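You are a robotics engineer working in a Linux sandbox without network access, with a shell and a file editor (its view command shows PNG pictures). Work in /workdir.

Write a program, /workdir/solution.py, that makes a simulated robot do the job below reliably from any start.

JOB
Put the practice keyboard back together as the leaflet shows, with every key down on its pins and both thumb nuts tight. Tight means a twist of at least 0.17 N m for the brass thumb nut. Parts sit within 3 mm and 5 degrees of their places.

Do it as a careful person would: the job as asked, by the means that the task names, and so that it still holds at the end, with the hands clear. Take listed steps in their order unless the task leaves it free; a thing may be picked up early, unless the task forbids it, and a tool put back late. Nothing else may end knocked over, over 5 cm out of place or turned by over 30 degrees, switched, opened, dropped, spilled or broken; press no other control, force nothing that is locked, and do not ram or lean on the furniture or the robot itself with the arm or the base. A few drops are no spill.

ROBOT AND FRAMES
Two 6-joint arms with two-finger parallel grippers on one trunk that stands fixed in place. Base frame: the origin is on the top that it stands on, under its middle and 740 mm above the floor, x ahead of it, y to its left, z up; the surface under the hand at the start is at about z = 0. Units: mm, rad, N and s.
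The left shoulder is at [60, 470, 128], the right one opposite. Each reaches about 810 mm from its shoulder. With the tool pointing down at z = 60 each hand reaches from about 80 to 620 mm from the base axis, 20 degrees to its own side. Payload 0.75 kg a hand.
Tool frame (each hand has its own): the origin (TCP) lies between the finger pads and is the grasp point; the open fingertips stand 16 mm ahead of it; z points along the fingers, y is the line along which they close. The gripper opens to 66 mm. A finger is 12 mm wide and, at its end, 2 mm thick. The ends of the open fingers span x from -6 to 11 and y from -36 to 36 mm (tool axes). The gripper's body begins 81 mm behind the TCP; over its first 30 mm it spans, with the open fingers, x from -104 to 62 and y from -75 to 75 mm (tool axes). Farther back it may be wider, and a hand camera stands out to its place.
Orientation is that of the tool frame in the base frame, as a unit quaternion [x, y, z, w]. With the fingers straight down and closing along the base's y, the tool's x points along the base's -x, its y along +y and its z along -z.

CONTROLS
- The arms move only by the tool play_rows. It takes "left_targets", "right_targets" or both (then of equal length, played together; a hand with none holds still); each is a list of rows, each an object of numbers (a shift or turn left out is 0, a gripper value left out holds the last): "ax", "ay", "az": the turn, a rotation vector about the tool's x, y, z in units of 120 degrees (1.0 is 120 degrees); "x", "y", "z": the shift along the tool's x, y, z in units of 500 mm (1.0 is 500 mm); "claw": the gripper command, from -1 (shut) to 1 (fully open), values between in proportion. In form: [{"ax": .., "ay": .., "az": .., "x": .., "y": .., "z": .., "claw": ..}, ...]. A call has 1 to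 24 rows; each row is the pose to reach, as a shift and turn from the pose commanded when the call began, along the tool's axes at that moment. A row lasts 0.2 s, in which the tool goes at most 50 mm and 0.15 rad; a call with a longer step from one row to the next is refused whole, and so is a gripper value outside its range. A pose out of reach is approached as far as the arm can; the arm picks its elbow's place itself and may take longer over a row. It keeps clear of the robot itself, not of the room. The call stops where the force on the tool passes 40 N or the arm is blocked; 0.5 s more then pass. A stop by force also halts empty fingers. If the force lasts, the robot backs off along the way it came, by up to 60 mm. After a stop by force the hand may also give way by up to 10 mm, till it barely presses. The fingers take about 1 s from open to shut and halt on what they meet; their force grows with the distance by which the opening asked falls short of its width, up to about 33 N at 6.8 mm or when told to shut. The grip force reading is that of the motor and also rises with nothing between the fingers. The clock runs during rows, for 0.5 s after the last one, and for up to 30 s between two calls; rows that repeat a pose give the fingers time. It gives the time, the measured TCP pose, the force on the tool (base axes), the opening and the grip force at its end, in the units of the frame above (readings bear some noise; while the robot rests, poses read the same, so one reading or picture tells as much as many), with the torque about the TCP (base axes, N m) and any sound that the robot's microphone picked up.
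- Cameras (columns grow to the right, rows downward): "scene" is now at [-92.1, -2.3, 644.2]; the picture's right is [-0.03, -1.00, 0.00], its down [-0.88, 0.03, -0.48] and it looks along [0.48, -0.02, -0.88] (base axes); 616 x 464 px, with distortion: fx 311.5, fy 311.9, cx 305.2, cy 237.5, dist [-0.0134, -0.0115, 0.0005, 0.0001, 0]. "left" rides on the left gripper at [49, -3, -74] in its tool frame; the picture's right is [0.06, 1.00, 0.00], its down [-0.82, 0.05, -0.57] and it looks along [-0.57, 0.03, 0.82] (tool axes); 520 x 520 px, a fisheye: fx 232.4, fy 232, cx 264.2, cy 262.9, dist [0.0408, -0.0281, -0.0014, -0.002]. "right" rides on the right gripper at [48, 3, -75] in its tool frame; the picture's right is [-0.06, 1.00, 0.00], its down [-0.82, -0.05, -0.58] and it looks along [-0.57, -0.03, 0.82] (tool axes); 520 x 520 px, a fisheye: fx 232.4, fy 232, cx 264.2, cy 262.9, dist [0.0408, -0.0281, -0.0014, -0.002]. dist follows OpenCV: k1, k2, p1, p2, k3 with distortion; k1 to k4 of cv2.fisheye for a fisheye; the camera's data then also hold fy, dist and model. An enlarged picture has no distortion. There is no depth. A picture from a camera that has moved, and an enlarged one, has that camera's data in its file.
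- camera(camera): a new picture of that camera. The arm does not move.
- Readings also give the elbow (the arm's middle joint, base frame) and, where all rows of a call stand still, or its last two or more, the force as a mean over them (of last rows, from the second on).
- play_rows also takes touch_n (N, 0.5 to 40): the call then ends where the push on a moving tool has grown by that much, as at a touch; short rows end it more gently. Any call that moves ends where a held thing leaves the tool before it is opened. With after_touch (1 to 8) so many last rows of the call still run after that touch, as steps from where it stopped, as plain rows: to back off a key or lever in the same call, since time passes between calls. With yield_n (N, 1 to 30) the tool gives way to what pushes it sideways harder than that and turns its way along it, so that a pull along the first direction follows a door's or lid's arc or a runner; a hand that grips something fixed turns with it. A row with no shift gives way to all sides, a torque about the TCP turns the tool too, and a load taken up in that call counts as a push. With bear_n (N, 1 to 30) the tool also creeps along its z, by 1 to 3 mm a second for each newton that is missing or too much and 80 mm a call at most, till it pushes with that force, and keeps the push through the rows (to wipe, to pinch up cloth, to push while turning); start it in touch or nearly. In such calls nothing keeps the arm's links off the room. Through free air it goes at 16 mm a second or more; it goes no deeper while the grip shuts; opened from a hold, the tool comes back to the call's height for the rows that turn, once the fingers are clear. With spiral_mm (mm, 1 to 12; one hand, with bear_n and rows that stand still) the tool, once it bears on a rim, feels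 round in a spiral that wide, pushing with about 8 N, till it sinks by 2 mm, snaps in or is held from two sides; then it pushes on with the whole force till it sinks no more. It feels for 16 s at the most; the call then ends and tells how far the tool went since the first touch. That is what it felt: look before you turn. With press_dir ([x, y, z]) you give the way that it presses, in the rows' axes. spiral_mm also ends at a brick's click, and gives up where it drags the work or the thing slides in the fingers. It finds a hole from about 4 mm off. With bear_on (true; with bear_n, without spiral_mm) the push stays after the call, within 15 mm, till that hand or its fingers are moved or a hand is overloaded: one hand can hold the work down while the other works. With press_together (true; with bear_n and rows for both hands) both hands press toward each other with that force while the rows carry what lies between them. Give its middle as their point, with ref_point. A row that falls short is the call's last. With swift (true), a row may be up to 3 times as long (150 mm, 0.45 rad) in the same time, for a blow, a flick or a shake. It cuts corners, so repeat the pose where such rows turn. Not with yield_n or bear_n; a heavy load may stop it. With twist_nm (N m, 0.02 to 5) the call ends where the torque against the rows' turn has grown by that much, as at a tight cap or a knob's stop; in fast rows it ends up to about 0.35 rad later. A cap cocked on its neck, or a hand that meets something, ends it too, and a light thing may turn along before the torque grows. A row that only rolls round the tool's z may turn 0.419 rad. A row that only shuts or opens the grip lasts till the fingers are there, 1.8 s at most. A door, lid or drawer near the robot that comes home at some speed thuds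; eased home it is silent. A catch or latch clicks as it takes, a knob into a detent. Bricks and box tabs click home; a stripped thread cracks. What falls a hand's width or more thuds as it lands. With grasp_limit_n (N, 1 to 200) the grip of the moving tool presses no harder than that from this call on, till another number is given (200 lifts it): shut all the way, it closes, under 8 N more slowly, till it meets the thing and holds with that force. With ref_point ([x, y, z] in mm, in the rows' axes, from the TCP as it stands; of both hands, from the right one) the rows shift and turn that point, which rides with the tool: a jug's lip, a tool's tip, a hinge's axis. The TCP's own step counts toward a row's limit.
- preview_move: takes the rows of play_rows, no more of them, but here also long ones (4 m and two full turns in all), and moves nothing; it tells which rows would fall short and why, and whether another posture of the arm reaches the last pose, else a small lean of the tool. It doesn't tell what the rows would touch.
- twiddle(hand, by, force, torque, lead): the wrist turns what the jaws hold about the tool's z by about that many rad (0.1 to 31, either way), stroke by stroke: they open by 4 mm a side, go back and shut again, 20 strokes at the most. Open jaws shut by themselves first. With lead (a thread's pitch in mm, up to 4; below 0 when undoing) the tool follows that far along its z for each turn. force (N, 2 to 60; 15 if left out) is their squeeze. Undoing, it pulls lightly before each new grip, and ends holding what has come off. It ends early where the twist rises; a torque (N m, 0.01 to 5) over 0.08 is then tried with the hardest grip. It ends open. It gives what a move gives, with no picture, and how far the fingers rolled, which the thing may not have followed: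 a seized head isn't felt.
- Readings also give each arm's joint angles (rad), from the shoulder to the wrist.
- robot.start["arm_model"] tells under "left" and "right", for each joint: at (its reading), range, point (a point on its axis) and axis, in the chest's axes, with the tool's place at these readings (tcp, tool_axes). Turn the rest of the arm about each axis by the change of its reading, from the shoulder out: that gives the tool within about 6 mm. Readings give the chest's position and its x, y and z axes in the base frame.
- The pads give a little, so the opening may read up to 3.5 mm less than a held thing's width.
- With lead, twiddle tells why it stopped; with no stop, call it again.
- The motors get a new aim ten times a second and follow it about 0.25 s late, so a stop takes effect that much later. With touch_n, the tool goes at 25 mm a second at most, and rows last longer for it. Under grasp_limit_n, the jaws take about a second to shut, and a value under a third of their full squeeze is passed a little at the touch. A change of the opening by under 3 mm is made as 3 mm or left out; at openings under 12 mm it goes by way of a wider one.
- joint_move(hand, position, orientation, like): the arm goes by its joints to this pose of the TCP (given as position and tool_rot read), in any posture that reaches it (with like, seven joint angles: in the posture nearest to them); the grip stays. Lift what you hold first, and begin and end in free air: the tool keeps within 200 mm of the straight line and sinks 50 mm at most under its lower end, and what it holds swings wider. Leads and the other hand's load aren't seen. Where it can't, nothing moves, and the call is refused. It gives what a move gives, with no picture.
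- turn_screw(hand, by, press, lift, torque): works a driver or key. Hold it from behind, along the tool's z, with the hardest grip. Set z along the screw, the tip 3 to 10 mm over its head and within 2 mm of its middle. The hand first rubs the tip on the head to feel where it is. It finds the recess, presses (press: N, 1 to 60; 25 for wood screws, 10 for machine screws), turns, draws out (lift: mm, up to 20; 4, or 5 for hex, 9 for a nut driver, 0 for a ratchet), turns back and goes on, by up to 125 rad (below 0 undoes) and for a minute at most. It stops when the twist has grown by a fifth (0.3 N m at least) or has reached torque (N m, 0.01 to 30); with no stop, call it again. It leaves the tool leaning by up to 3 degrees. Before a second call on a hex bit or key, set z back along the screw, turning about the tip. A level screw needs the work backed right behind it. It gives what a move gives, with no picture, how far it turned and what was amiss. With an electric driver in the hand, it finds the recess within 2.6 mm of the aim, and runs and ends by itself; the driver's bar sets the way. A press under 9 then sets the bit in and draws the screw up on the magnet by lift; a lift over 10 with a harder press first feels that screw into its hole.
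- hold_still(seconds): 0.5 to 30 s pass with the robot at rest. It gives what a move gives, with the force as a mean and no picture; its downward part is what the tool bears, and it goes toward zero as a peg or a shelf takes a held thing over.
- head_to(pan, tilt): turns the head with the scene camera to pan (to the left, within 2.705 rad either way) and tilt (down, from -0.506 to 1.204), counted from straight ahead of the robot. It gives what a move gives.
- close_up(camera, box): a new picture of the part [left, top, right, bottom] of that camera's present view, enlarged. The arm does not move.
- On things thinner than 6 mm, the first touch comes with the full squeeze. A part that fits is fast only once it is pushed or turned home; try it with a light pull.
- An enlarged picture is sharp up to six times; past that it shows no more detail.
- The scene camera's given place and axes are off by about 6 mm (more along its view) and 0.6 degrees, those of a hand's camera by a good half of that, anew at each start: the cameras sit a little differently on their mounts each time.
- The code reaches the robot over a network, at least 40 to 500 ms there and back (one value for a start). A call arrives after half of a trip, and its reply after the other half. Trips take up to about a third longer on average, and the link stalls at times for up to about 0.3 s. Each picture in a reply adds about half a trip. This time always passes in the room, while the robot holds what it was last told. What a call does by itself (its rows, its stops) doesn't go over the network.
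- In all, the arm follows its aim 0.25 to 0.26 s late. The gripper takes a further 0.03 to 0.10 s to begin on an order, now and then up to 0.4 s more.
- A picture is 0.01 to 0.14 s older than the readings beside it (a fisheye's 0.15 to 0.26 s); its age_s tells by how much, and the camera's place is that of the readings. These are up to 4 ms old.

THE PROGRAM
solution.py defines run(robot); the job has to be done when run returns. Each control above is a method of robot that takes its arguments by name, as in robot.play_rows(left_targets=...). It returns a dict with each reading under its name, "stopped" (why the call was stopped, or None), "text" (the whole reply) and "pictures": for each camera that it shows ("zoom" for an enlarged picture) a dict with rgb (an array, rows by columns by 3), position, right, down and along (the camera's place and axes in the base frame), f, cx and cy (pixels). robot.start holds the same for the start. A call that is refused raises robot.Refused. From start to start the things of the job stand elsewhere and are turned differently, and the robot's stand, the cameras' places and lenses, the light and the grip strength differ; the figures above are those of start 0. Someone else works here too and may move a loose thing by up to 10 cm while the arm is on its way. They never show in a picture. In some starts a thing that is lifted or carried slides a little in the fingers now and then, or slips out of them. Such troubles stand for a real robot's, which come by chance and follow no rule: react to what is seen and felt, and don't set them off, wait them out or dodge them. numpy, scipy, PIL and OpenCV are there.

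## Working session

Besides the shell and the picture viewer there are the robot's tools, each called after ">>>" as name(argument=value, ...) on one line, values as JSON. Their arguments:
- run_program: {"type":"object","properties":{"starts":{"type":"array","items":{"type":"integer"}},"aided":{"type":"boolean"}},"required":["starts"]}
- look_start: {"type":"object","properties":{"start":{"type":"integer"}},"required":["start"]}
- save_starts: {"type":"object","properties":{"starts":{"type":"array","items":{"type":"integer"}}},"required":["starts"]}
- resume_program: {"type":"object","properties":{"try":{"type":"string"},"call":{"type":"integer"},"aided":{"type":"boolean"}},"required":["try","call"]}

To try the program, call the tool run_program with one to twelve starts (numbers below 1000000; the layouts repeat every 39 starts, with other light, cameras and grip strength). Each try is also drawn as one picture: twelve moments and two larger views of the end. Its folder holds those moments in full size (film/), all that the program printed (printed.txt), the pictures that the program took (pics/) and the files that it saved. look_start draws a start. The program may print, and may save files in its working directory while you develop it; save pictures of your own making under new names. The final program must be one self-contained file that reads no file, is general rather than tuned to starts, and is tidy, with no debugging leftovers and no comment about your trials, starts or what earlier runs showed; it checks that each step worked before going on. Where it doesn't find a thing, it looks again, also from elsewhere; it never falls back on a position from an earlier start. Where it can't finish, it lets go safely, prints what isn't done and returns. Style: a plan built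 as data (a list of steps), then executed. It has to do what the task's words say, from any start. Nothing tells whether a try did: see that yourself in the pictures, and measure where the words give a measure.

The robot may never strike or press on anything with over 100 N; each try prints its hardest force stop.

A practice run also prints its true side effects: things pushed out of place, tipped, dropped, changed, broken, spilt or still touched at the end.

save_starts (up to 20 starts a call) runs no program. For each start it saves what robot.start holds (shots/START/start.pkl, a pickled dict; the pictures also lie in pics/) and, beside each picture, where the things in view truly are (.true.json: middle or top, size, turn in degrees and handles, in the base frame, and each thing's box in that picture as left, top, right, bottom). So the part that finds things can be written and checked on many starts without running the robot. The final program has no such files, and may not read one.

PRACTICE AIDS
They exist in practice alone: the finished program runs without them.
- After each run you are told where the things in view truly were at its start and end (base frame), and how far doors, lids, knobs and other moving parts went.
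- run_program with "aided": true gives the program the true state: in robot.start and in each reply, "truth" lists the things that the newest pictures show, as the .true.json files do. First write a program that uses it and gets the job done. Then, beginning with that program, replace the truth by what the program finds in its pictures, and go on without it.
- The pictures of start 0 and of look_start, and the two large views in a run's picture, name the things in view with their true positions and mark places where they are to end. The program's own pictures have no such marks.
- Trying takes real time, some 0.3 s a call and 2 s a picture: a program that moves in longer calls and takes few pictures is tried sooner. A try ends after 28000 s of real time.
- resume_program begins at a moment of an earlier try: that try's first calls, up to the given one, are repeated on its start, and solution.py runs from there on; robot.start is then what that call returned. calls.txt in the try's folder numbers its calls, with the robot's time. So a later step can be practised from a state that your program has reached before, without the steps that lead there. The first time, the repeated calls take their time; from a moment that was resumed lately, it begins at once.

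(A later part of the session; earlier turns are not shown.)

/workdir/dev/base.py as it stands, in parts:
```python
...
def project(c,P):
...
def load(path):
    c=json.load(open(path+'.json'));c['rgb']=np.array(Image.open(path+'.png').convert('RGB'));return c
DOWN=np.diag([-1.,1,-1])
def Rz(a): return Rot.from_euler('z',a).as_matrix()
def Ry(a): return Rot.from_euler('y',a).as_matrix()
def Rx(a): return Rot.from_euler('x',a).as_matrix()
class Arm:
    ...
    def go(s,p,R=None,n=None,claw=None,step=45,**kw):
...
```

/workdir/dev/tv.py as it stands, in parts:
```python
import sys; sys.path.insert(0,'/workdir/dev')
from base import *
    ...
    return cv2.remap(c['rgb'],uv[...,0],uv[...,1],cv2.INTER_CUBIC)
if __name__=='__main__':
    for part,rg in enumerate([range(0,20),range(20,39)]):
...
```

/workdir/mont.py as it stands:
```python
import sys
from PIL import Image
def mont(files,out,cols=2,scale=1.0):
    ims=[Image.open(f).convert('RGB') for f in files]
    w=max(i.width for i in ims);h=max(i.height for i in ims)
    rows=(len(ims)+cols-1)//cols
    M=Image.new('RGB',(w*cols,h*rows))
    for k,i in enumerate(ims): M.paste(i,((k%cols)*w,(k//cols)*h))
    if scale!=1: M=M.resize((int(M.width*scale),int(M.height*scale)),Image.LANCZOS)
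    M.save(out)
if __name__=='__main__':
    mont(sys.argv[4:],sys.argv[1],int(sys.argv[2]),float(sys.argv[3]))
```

>>> run_program(starts=[1])

```text
start 1: the program ran to its end; ended at 48 s after 61 calls; force stops 0; side effects: none; picture: runs/006_start1/film.png
truly, at the start (base frame, mm): red-dot piano key middle [431.0, 342.0, 22.0], turned 180.0 degrees; orange-dot piano key middle [485.0, -182.0, 22.0], turned 0.0 degrees; yellow-dot piano key middle [327.0, -182.0, 22.0], turned 0.0 degrees; green-dot piano key middle [480.0, 342.0, 22.0], turned 180.0 degrees; teal-dot piano key middle [336.0, 342.0, 22.0], turned -180.0 degrees; blue-dot piano key middle [379.0, -182.0, 22.0], turned 0.0 degrees; purple-dot piano key middle [392.0, 342.0, 22.0], turned -180.0 degrees; pink-dot piano key middle [433.0, -182.0, 22.0], turned 0.0 degrees; black piano key middle [290.0, 317.0, 24.0], turned -180.0 degrees; black piano key middle [247.0, 317.0, 24.0], turned 180.0 degrees; black piano key middle [204.0, 317.0, 24.0], turned 180.0 degrees; black piano key middle [282.0, -157.0, 24.0], turned 0.0 degrees; black piano key middle [237.0, -157.0, 24.0], turned 0.0 degrees; cheek block middle [516.0, 539.0, 11.0], turned -115.0 degrees; cheek block middle [425.0, -328.0, 25.0], turned -90.0 degrees; front slat middle [185.0, 80.0, 21.0], turned -90.0 degrees
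truly, at the end (base frame, mm): red-dot piano key middle [431.0, 342.0, 22.0], turned 180.0 degrees; orange-dot piano key middle [485.0, -182.0, 22.0], turned 0.0 degrees; yellow-dot piano key middle [327.0, -182.0, 22.0], turned 0.0 degrees; green-dot piano key middle [480.0, 342.0, 22.0], turned 180.0 degrees; teal-dot piano key middle [336.0, 342.0, 22.0], turned -180.0 degrees; blue-dot piano key middle [379.0, -182.0, 22.0], turned 0.0 degrees; purple-dot piano key middle [392.0, 342.0, 22.0], turned -180.0 degrees; pink-dot piano key middle [433.0, -182.0, 22.0], turned 0.0 degrees; black piano key middle [290.0, 317.0, 24.0], turned -180.0 degrees; black piano key middle [247.0, 317.0, 24.0], turned 180.0 degrees; black piano key middle [204.0, 317.0, 24.0], turned 180.0 degrees; black piano key middle [282.0, -157.0, 24.0], turned 0.0 degrees; black piano key middle [237.0, -157.0, 24.0], turned 0.0 degrees; cheek block middle [516.0, 539.0, 11.0], turned -115.0 degrees; cheek block middle [425.0, -328.0, 25.0], turned -90.0 degrees; front slat middle [185.0, 80.0, 21.0], turned -90.0 degrees
0) [336. 120. 120.] [336.2 121.8 114.4] [ 1.26  0.34 -0.23] [0.4, -1.3, 0.2]
(-1, 0, 0) [334.5 120.  120. ] [336.4 121.8 114.3] [ 1.15  0.23 -0.23] [2.1, -2.8, 0.4]
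(-1, 0, 0) [333. 120. 120.] [336.4 121.8 114.2] [ 1.15  0.23 -0.23] [3.1, -2.2, 1.4]
(-1, 0, 0) [331.5 120.  120. ] [335.4 122.9 112.1] [ 1.38  0.34 -0.11] [3.4, -4.7, 0.3]
(-1, 0, 0) [330. 120. 120.] [334.8 123.2 111.1] [ 1.49  0.34 -0.11] [4.4, -5.5, -0.3]
(0, 1, 0) [330.  121.5 120. ] [333.6 123.9 110.6] [ 1.6   0.46 -0.11] [4.5, -5.8, 0.5]
(0, 1, 0) [330. 123. 120.] [332.4 125.4 110.4] [ 1.6   0.46 -0.11] [3.6, -4.8, -0.6]
(0, 1, 0) [330.  124.5 120. ] [332.4 125.4 110.4] [ 1.6   0.46 -0.11] [3.1, -6.2, -0.3]
(0, 1, 0) [330. 126. 120.] [332.  126.  110.9] [ 1.49  0.46 -0.11] [3.2, -5.5, 0.3]
(0, 1, 0) [330.  127.5 120. ] [331.2 127.3 111.1] [ 1.49  0.46 -0.11] [3.7, -5.9, 1.1]
(0, 1, 0) [330. 129. 120.] [330.6 128.  111. ] [ 1.49  0.46 -0.23] [5.2, -6.3, 0.2]
(0, -1, 0) [330.  127.5 120. ] [330.4 128.4 111. ] [ 1.49  0.46 -0.23] [2.7, -2.7, -0.8]
(0, -1, 0) [330. 126. 120.] [330.3 128.5 111.1] [ 1.49  0.46 -0.23] [0.3, -0.8, -2.1]
(0, -1, 0) [330.  124.5 120. ] [330.1 128.7 111.3] [ 1.6   0.46 -0.23] [-1.7, 2.2, -2.3]
(0, -1, 0) [330. 123. 120.] [330.9 127.9 112.7] [ 1.38  0.34 -0.23] [-3.2, 4.2, -2.5]
(0, -1, 0) [330.  121.5 120. ] [331.2 127.1 113.8] [ 1.26  0.34 -0.23] [-2.9, 4.4, -0.8]
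(0, -1, 0) [330. 120. 120.] [331.6 126.6 114.6] [ 1.15  0.23 -0.11] [-3.4, 4.7, -1.8]
(0, 0, 1) [330.  120.  121.5] [331.7 126.2 116.6] [ 1.15  0.23 -0.11] [-3.6, 4.2, -0.7]
(0, 0, 1) [330. 120. 123.] [332.1 126.  117.6] [ 1.15  0.23 -0.11] [-3.6, 5.1, -0.4]
(0, 0, 1) [330.  120.  124.5] [332.  126.1 117.9] [ 1.26  0.23 -0.11] [-2.6, 5.0, -1.4]
(0, 0, 1) [330. 120. 126.] [331.6 126.2 118.6] [ 1.38  0.34 -0.11] [-1.7, 3.3, -1.7]
(0, 0, 1) [330.  120.  127.5] [332.1 125.3 120.2] [1.26 0.23 0.  ] [-2.2, 4.0, -2.3]
(0, 0, 1) [330. 120. 129.] [331.6 125.1 121.4] [1.38 0.34 0.  ] [-2.0, 3.4, -2.3]
(0, 0, -1) [330.  120.  127.5] [331.9 124.6 121.5] [1.26 0.23 0.  ] [-0.7, 1.8, -1.6]
(0, 0, -1) [330. 120. 126.] [332.1 124.3 121.7] [1.26 0.11 0.  ] [-1.8, 2.6, -0.8]
(0, 0, -1) [330.  120.  124.5] [332.9 123.  121.7] [ 0.8  -0.11  0.  ] [1.6, -0.8, 0.8]
(0, 0, -1) [330. 120. 123.] [333.1 122.7 121.6] [ 0.8  -0.23  0.  ] [1.2, 0.6, 0.7]
(0, 0, -1) [330.  120.  121.5] [333.5 122.  121.3] [ 0.57 -0.34  0.  ] [0.6, -0.7, 2.4]
(0, 0, -1) [330. 120. 120.] [333.7 122.1 119.8] [ 0.46 -0.46 -0.11] [1.6, 0.1, 2.1]
real 43.9
```

```bash
cd /workdir/runs/006_start1; head -48 printed.txt; ls pics | grep png | tr '\n' ' '; cd pics; python3 ../../../mont.py /tmp/m.png 3 1 $(ls *_left.png | sed -n 2,4p) $(ls *_zoom.png | sed -n '1,2p;6p')
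```

```text
every row is in reach
go t 4.0 real 3.0 err [-0.3  5.4 -7.5] [ 1.15  0.34 -0.23] [-4.1, 5.6, -2.4] None []
hold t 5.0 real 3.8 err [ 0.5  4.6 -7.2] [ 1.03  0.34 -0.23] [-3.8, 5.7, -2.2] None []
real 5.9 1.00 times; it has an f, cx and cy of its own
go t 6.4 real 6.8 err [-2.3  3.8 -5.4] [1.26 0.23 0.23] [-5.0, 6.5, -1.6] None []
hold t 7.5 real 7.5 err [-1.9  3.  -5.6] [1.15 0.   0.23] [-1.8, 1.8, 0.3] None []
real 9.0 1.00 times; it has an f, cx and cy of its own
go t 9.0 real 9.9 err [  4.8   1.9 -10.5] [ 1.6   0.23 -0.11] [3.8, -6.4, 0.8] None []
hold t 10.0 real 10.6 err [  4.5   2.3 -10.8] [ 1.6   0.23 -0.11] [4.5, -6.4, 0.8] None []
real 12.1 1.00 times; it has an f, cx and cy of its own
go t 12.7 real 13.9 err [ 1.  -2.2 -8.6] [1.27 0.24 0.36] [4.4, -4.5, -0.4] None []
hold t 13.8 real 14.6 err [ 0.7 -2.  -8.7] [ 1.27  0.24 -0.06] [4.7, -4.6, 0.0] None []
real 16.2 1.00 times; it has an f, cx and cy of its own
go t 16.8 real 18.1 err [ 0.9  0.9 -4.8] [ 1.08 -0.3  -0.39] [-4.6, 4.4, -2.2] None []
hold t 17.8 real 19.0 err [ 1.2 -0.4 -5. ] [ 0.78 -0.3  -0.2 ] [0.1, -0.9, 0.7] None []
real 20.2 1.00 times; it has an f, cx and cy of its own
1.00 times; it has an f, cx and cy of its own
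go t 19.8 real 22.8 err [ 2.9  2.  -8.9] [ 1.38  0.8  -0.23] [5.2, -5.0, -0.1] None []
t: 19.8
left_position: [332.9, 122.0, 111.1]
left_tool_rot: [0.002, 1.0, 0.012, -0.007]
left_ft_force: [5.2, -5.0, -0.1]
left_wrist_torque: [0.0, 0.0, -0.05]
left_finger_gap: 66.0
left_grasp_force: 0.0
left_joint angles: [0.908, 0.349, 0.0, 1.489, -0.003, 1.333, 0.906]
left_elbow: [157.2, 345.0, 390.2]
right_position: [394.6, -469.8, 202.3]
right_tool_rot: [0.001, 1.0, 0.001, -0.011]
right_ft_force: [-0.2, 0.2, -0.3]
right_wrist_torque: [-0.01, -0.05, -0.04]
right_finger_gap: 66.0
right_grasp_force: 0.0
right_joint angles: [0.0, -0.063, 0.0, 1.731, 0.002, 1.496, 0.0]
right_elbow: [100.1, -470.0, 431.0]
left joints allow a turn about the tool's z of: [3.84, -2.094]
chest position: [0.0, 0.0, 128.1]
chest axes: [[1.0, 0.0, 0.0], [0.0, 1.0, 0.0], [0.0, 0.0, 1.0]]
head pan, tilt: [0.15, 0.852]
(1, 0, 0) [331.5 120.  120. ] [333.1 122.4 110.7] [ 1.49  0.46 -0.23] [2.6, -1.9, -1.3]
(1, 0, 0) [333. 120. 120.] [332.9 122.7 110.8] [ 1.6   0.57 -0.23] [0.7, 0.5, -1.6]
(1, 0, 0) [334.5 120.  120. ] [333.  122.6 111. ] [ 1.6   0.46 -0.23] [-1.9, 3.1, -2.4]
(1, 0, 0) [336. 120. 120.] [333.9 121.9 112.5] [ 1.38  0.34 -0.23] [-3.3, 3.0, -1.8]
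(1, 0, 0) [337.5 120.  120. ] [335.3 121.9 113.3] [ 1.26  0.34 -0.23] [-4.0, 4.6, -1.3]
(1, 0, 0) [339. 120. 120.] [335.8 121.8 114.1] [ 1.26  0.34 -0.23] [-3.3, 3.8, -0.5]
(-1, 0, 0) [337.5 120.  120. ] [336.2 121.8 114.3] [ 1.26  0.34 -0.23] [-1.1, 0.7, -1.1]
(-1, 0, 0) [336. 120. 120.] [336.2 121.8 114.4] [ 1.26  0.34 -0.23] [0.4, -1.3, 0.2]
(-1, 0, 0) [334.5 120.  120. ] [336.4 121.8 114.3] [ 1.15  0.23 -0.23] [2.1, -2.8, 0.4]
000_left.png 000_right.png 000_scene.png 006_left.png 007_zoom.png 010_left.png 011_zoom.png 014_left.png 016_zoom.png 019_left.png 020_zoom.png 024_left.png 025_zoom.png 026_scene.png 027_zoom.png 
```

View /tmp/m.png

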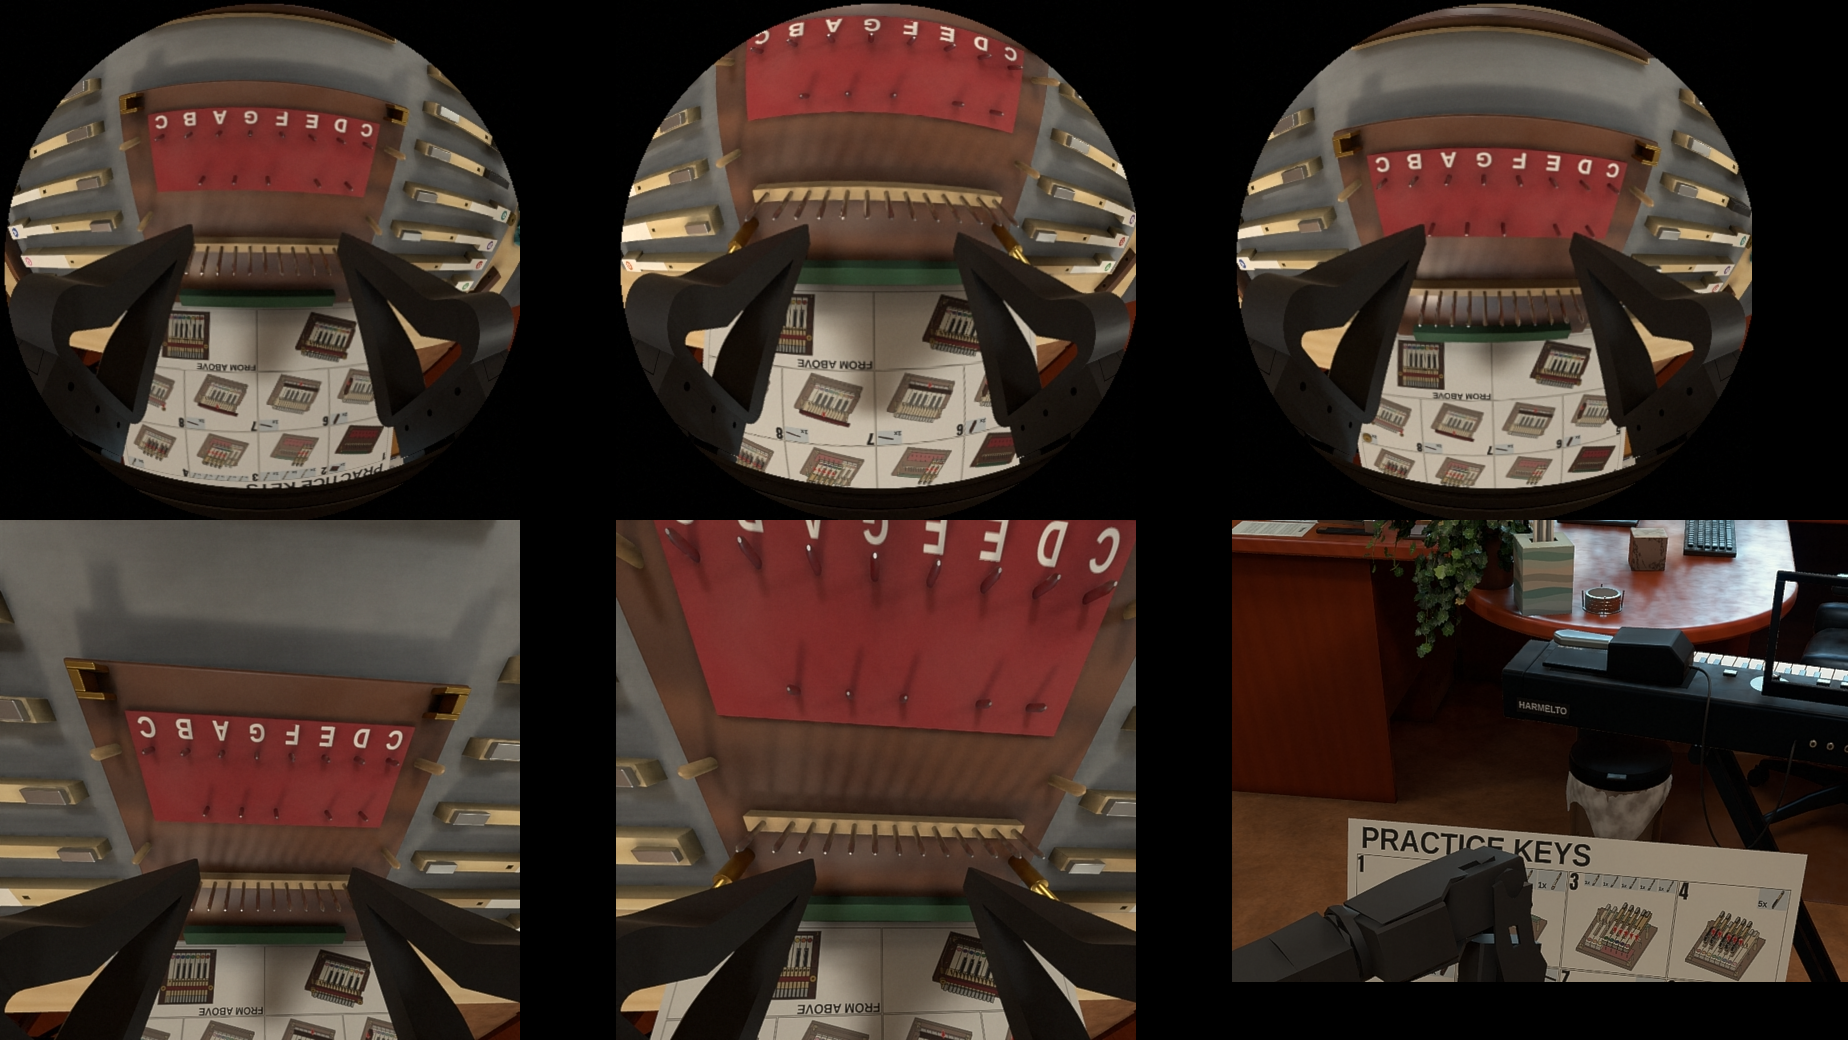

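```bash
cd /workdir; cat > dev/e3.py <<'E'
def run(robot):
    np.set_printoptions(precision=2,suppress=True)
    A=Arm(robot,'left');B=Arm(robot,'right')
    r=robot.head_to(pan=0.15,tilt=0.85)
    def shots(side,pts,w):
        c=robot.camera(camera=side)['pictures'][side]
        for P in pts:
            u,v=project(c,P)[0]
            try:
                r=robot.close_up(camera=side,box=[int(max(u-w/2,0)),int(max(v-w/2,0)),int(min(u+w/2,519)),int(min(v+w/2,519))]);print(r['text'],r['pictures']['zoom']['f'])
            except robot.Refused as e: print(e)
    # front low
    A.go((250,80,200),Ry(-0.45)@DOWN)
    A.go((250,80,90),Ry(-0.45)@DOWN);robot.hold_still(seconds=1)
    shots('left',[(300,150,20),(300,10,20),(420,150,40),(420,10,40)],130)
    A.go((400,80,170),Ry(0.4)@DOWN);robot.hold_still(seconds=1)
    shots('left',[(300,150,20),(300,10,20),(430,150,40),(430,10,40)],130)
    # from the left side
    A.go((370,230,170),Rz(-np.pi/2)@Ry(-0.4)@DOWN)
    A.go((370,210,100),Rz(-np.pi/2)@Ry(-0.4)@DOWN);robot.hold_still(seconds=1)
    shots('left',[(300,150,20),(370,150,20),(440,150,40)],130)
    # key from above
    R=Rz(-np.pi/2)@DOWN
    A.go((336,350,130),R);robot.hold_still(seconds=1)
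    shots('left',[(336,420,30),(336,330,30),(336,260,30),(270,330,30)],130)
    A.go((336,345,80),R,claw=0.1);robot.hold_still(seconds=1)
    shots('left',[(336,330,30)],70)
    r=A.go((336,345,42),R,step=15);print(r['text'])
    shots('left',[(336,345,30)],200)
    r=A.go(A.p,R,claw=-1);print(r['text'])
    shots('left',[(336,345,30)],200)
    A.go((336,345,200),R,step=25)
    shots('left',[],200)
    # show the underside to the head camera
    R2=Rx(-1.2)@DOWN
    r=A.go((300,100,330),DOWN)
    r=A.go((300,50,330),Ry(1.3)@DOWN);print(r['text'])
    c=robot.camera(camera='scene')['pictures']['scene']
    r=A.go((300,80,330),R2);print(r['text'])
    c=robot.camera(camera='scene')['pictures']['scene']
    r=B.go((300,-110,300),Rz(np.pi/2)@Ry(-1.0)@DOWN);print(r['text'])
    shots('right',[(300,50,330),(230,50,330)],130)
    c=robot.camera(camera='scene')['pictures']['scene']
E
cat dev/base.py dev/e3.py > solution.py
```

```text
(no output)
```

>>> run_program(starts=[1])

```text
start 1: the program ran to its end; ended at 41 s after 52 calls; force stops 0; side effects: kb white4 is still touched; picture: runs/007_start1/film.png
truly, at the start (base frame, mm): red-dot piano key middle [431.0, 342.0, 22.0], turned 180.0 degrees; orange-dot piano key middle [485.0, -182.0, 22.0], turned 0.0 degrees; yellow-dot piano key middle [327.0, -182.0, 22.0], turned 0.0 degrees; green-dot piano key middle [480.0, 342.0, 22.0], turned 180.0 degrees; teal-dot piano key middle [336.0, 342.0, 22.0], turned -180.0 degrees; blue-dot piano key middle [379.0, -182.0, 22.0], turned 0.0 degrees; purple-dot piano key middle [392.0, 342.0, 22.0], turned -180.0 degrees; pink-dot piano key middle [433.0, -182.0, 22.0], turned 0.0 degrees; black piano key middle [290.0, 317.0, 24.0],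 turned -180.0 degrees; black piano key middle [247.0, 317.0, 24.0], turned 180.0 degrees; black piano key middle [204.0, 317.0, 24.0], turned 180.0 degrees; black piano key middle [282.0, -157.0, 24.0], turned 0.0 degrees; black piano key middle [237.0, -157.0, 24.0], turned 0.0 degrees; cheek block middle [516.0, 539.0, 11.0], turned -115.0 degrees; cheek block middle [425.0, -328.0, 25.0], turned -90.0 degrees; front slat middle [185.0, 80.0, 21.0], turned -90.0 degrees
truly, at the end (base frame, mm): red-dot piano key middle [431.0, 342.0, 22.0], turned 180.0 degrees; orange-dot piano key middle [485.0, -182.0, 22.0], turned 0.0 degrees; yellow-dot piano key middle [327.0, -182.0, 22.0], turned 0.0 degrees; green-dot piano key middle [480.0, 342.0, 22.0], turned 180.0 degrees; teal-dot piano key middle [278.0, 97.0, 304.0], turned -158.0 degrees; blue-dot piano key middle [379.0, -182.0, 22.0], turned 0.0 degrees; purple-dot piano key middle [392.0, 342.0, 22.0], turned 180.0 degrees; pink-dot piano key middle [433.0, -182.0, 22.0], turned 0.0 degrees; black piano key middle [290.0, 317.0, 24.0], turned 180.0 degrees; black piano key middle [247.0, 317.0, 24.0], turned 180.0 degrees; black piano key middle [204.0, 317.0, 24.0], turned 180.0 degrees; black piano key middle [282.0, -157.0, 24.0], turned 0.0 degrees; black piano key middle [237.0, -157.0, 24.0], turned 0.0 degrees; cheek block middle [516.0, 539.0, 11.0], turned -115.0 degrees; cheek block middle [425.0, -328.0, 25.0], turned -90.0 degrees; front slat middle [185.0, 80.0, 21.0], turned -90.0 degrees
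-0.03]
left_finger_gap: 11.3
left_grasp_force: 27.5
left_joint angles: [0.981, 0.504, 0.0, 0.543, 0.14, 2.189, 1.049]
left_elbow: [170.1, 306.1, 362.1]
left hand out of reach, approached as far as the arm can: row 2 (row 2: joint 5 at its end (1 is at the shoulder); short by 4.0 mm and 0.07 rad)
right_position: [394.6, -469.7, 202.2]
right_tool_rot: [0.001, 1.0, 0.001, -0.011]
right_ft_force: [-0.2, 0.6, -1.0]
right_wrist_torque: [-0.02, 0.01, -0.01]
right_finger_gap: 66.0
right_grasp_force: 0.0
right_joint angles: [0.0, -0.063, 0.0, 1.731, 0.002, 1.496, 0.0]
right_elbow: [101.0, -470.1, 431.0]
left joints allow a turn about the tool's z of: [4.014, -1.92]
chest position: [0.0, 0.0, 128.1]
chest axes: [[1.0, 0.0, 0.0], [0.0, 1.0, 0.0], [0.0, 0.0, 1.0]]
head pan, tilt: [0.15, 0.85]
t: 36.8
left_position: [284.3, 121.3, 314.0]
left_tool_rot: [0.316, 0.697, -0.464, 0.446]
left_ft_force: [1.6, -2.4, 0.5]
left_wrist_torque: [0.01, 0.02, 0.05]
left_finger_gap: 11.3
left_grasp_force: 27.1
left_joint angles: [0.799, -0.4, 0.0, 2.238, 1.738, 0.431, -1.454]
left_elbow: [17.1, 514.0, 427.9]
right_position: [394.6, -469.7, 202.2]
right_tool_rot: [0.001, 1.0, 0.001, -0.011]
right_ft_force: [0.2, 0.1, -0.2]
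right_wrist_torque: [0.02, -0.03, 0.01]
right_finger_gap: 66.0
right_grasp_force: 0.0
right_joint angles: [0.0, -0.063, 0.0, 1.731, 0.002, 1.496, 0.0]
right_elbow: [101.0, -470.1, 431.0]
left joints allow a turn about the tool's z of: [1.571, -4.538]
chest position: [0.0, 0.0, 128.1]
chest axes: [[1.0, 0.0, 0.0], [0.0, 1.0, 0.0], [0.0, 0.0, 1.0]]
head pan, tilt: [0.15, 0.85]
t: 40.1
left_position: [284.4, 121.6, 314.8]
left_tool_rot: [0.31, 0.697, -0.469, 0.446]
left_ft_force: [1.0, -3.3, 1.8]
left_wrist_torque: [0.02, 0.03, 0.04]
left_finger_gap: 11.3
left_grasp_force: 26.9
left_joint angles: [0.798, -0.4, 0.0, 2.241, 1.763, 0.433, -1.464]
left_elbow: [17.1, 514.0, 427.9]
right_position: [299.6, -114.8, 293.0]
right_tool_rot: [-0.623, 0.627, 0.332, 0.33]
right_ft_force: [-3.5, -3.1, -1.2]
right_wrist_torque: [-0.07, 0.04, 0.06]
right_finger_gap: 66.0
right_grasp_force: 0.1
right_joint angles: [0.672, -0.173, 0.0, 1.84, 0.902, 0.969, -1.234]
right_elbow: [65.9, -465.9, 434.2]
right joints allow a turn about the tool's z of: [4.189, -1.745]
chest position: [0.0, 0.0, 128.1]
chest axes: [[1.0, 0.0, 0.0], [0.0, 1.0, 0.0], [0.0, 0.0, 1.0]]
head pan, tilt: [0.15, 0.85]
3.71 times; it has an f, cx and cy of its own 862.1
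3.38 times; it has an f, cx and cy of its own 785.1
```

```bash
cd /workdir/runs/007_start1/pics; ls *.png | tr '\n' ' '; Z=($(ls *_zoom.png)); python3 ../../../mont.py /tmp/m.png 4 0.9 ${Z[@]:0:12}; python3 ../../../mont.py /tmp/m2.png 4 0.8 ${Z[@]:12:8} $(ls *_left.png | tail -1) $(ls *_right.png | tail -1) $(ls *_scene.png | tail -2)
```

```text
000_left.png 000_right.png 000_scene.png 006_left.png 007_zoom.png 008_zoom.png 009_zoom.png 010_zoom.png 014_left.png 015_zoom.png 016_zoom.png 017_zoom.png 018_zoom.png 023_left.png 024_zoom.png 025_zoom.png 026_zoom.png 029_left.png 030_zoom.png 031_zoom.png 032_zoom.png 033_zoom.png 037_left.png 038_zoom.png 040_left.png 041_zoom.png 043_left.png 044_zoom.png 047_left.png 050_scene.png 052_scene.png 054_right.png 055_zoom.png 056_zoom.png 057_scene.png 
```

View /tmp/m.png

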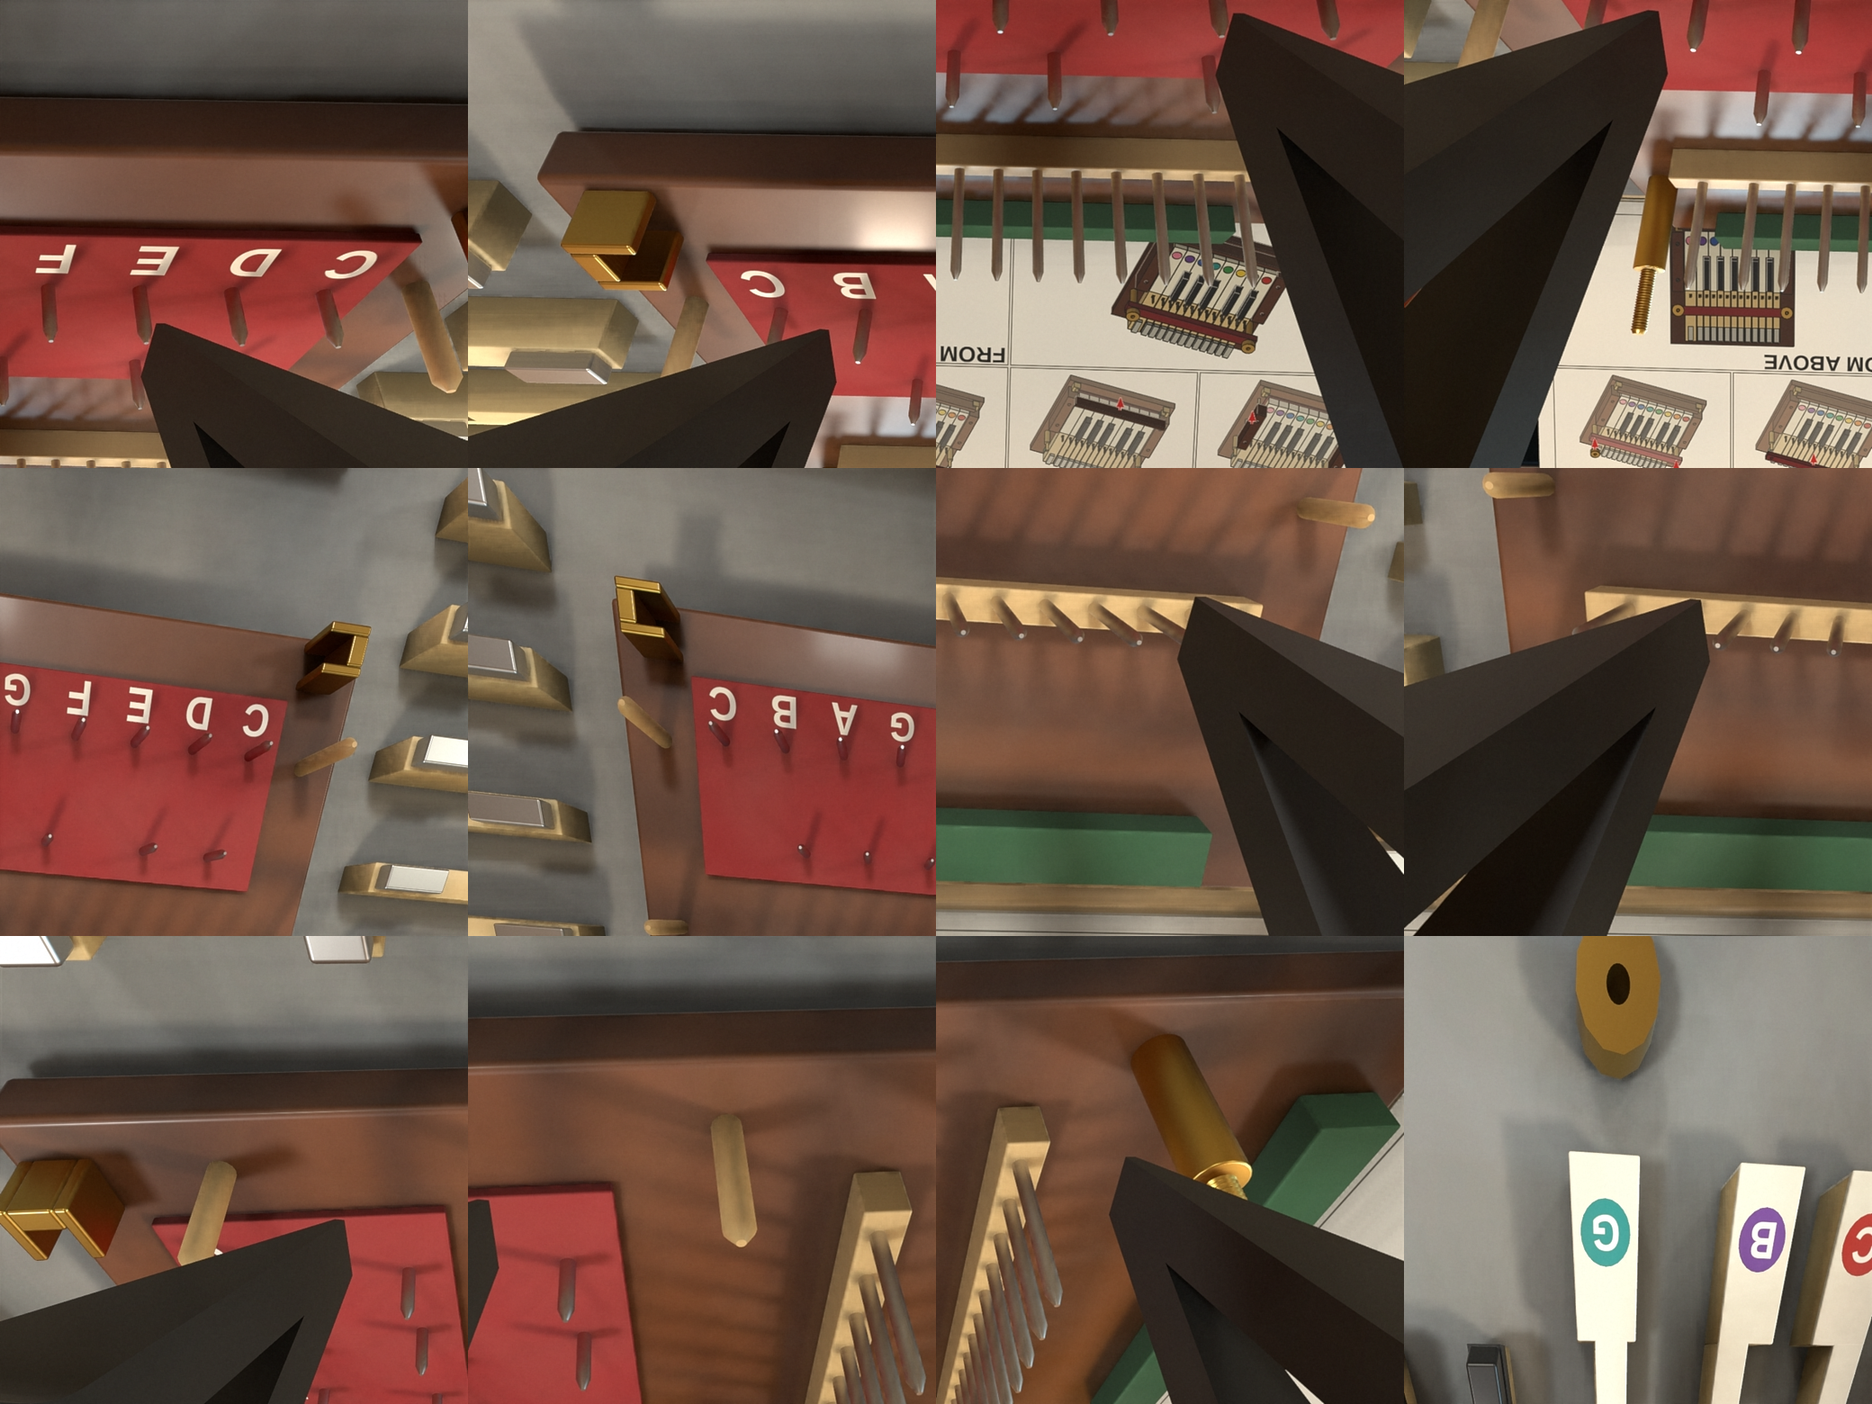

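View /tmp/m2.png

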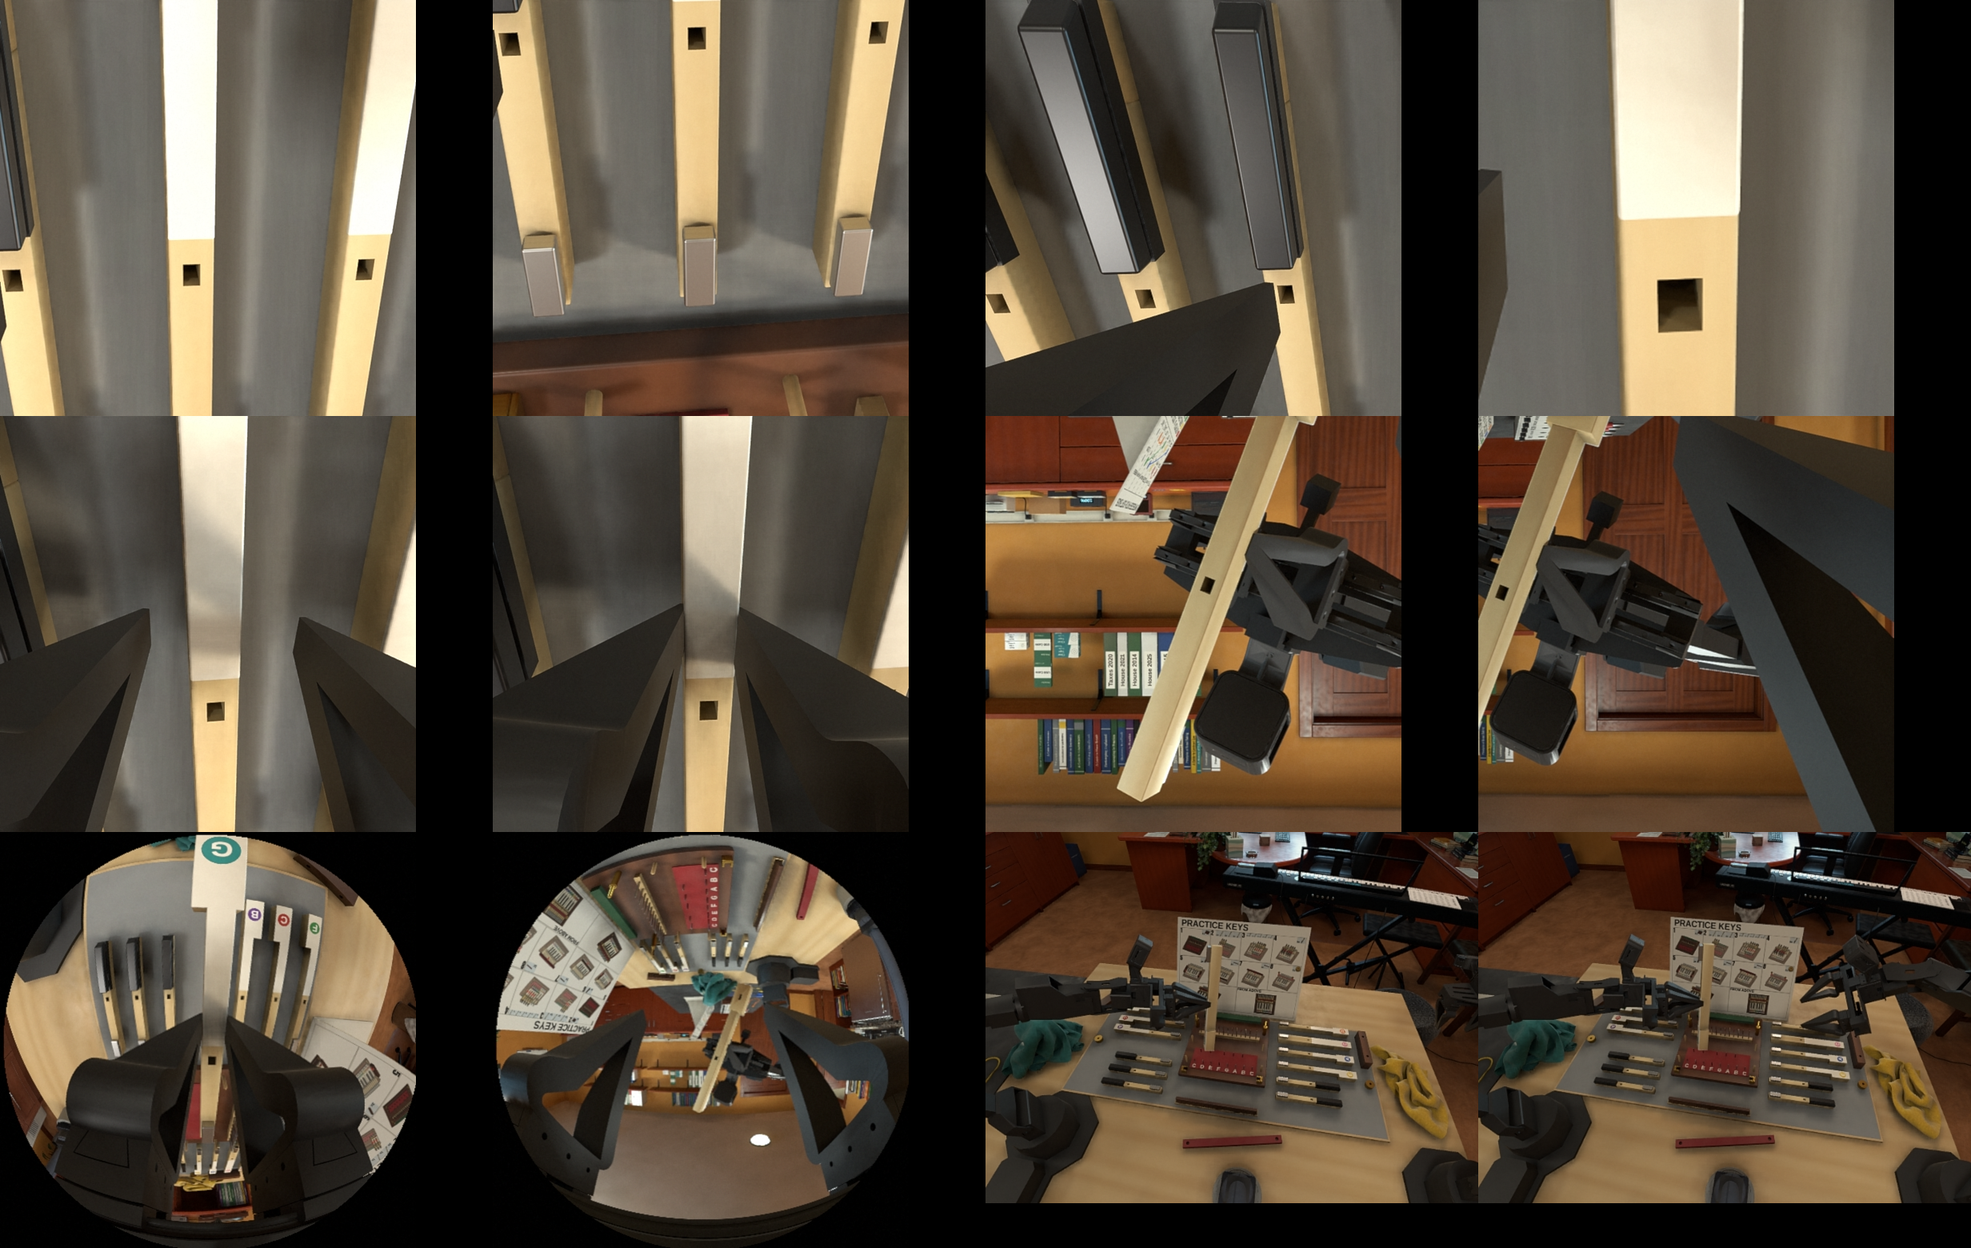

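```bash
cd /workdir; cat > dev/grid.py <<'E'
import sys; sys.path.insert(0,'/workdir/dev')
from base import *
def topg(cs,x0,x1,y0,y1,z,res,step=10,yo=0):
    xs=np.arange(x1,x0,-res);ys=np.arange(y1,y0,-res)
    X,Y=np.meshgrid(xs,ys,indexing='ij');out=np.zeros(X.shape+(3,),np.uint8)
    for c in cs:
        uv=project(c,np.c_[X.ravel(),Y.ravel()+yo,np.full(X.size,z)]).astype(np.float32).reshape(*X.shape,2)
        im=cv2.remap(c['rgb'],uv[...,0],uv[...,1],cv2.INTER_CUBIC)
        h,w=c['rgb'].shape[:2];m=(uv[...,0]>1)&(uv[...,0]<w-2)&(uv[...,1]>1)&(uv[...,1]<h-2)
        out[m]=im[m]
    out=np.clip(out*1.4,0,255).astype(np.uint8);o=out.copy()
    for x in range(int(np.ceil(x0/step))*step,int(x1),step):
        v=int(round((x1-x)/res));cv2.line(o,(0,v),(o.shape[1],v),(0,255,255),1);cv2.putText(out,str(x),(0,v-1),0,.35,(255,255,0));cv2.putText(o,str(x),(0,v-1),0,.35,(255,255,0))
    for y in range(int(np.ceil(y0/step))*step,int(y1),step):
        u=int(round((y1-y)/res));cv2.line(o,(u,0),(u,o.shape[0]),(0,255,255),1);cv2.putText(out,str(y),(u+1,10),0,.35,(255,255,0));cv2.putText(o,str(y),(u+1,10),0,.35,(255,255,0))
    return (0.8*out+0.2*o).astype(np.uint8)
if __name__=='__main__':
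    L=lambda n:load(f'/workdir/runs/005_start1/pics/{n:03d}_zoom')
    a=topg([L(3),L(4)],240,520,-135,135,20,0.3,yo=80)
    b=topg([L(5),L(6)],240,520,-390,-130,30,0.3,yo=80)
    Image.fromarray(np.hstack([a,b])).save('/tmp/m.png')
E
python3 dev/grid.py
```

```text
(no output)
```

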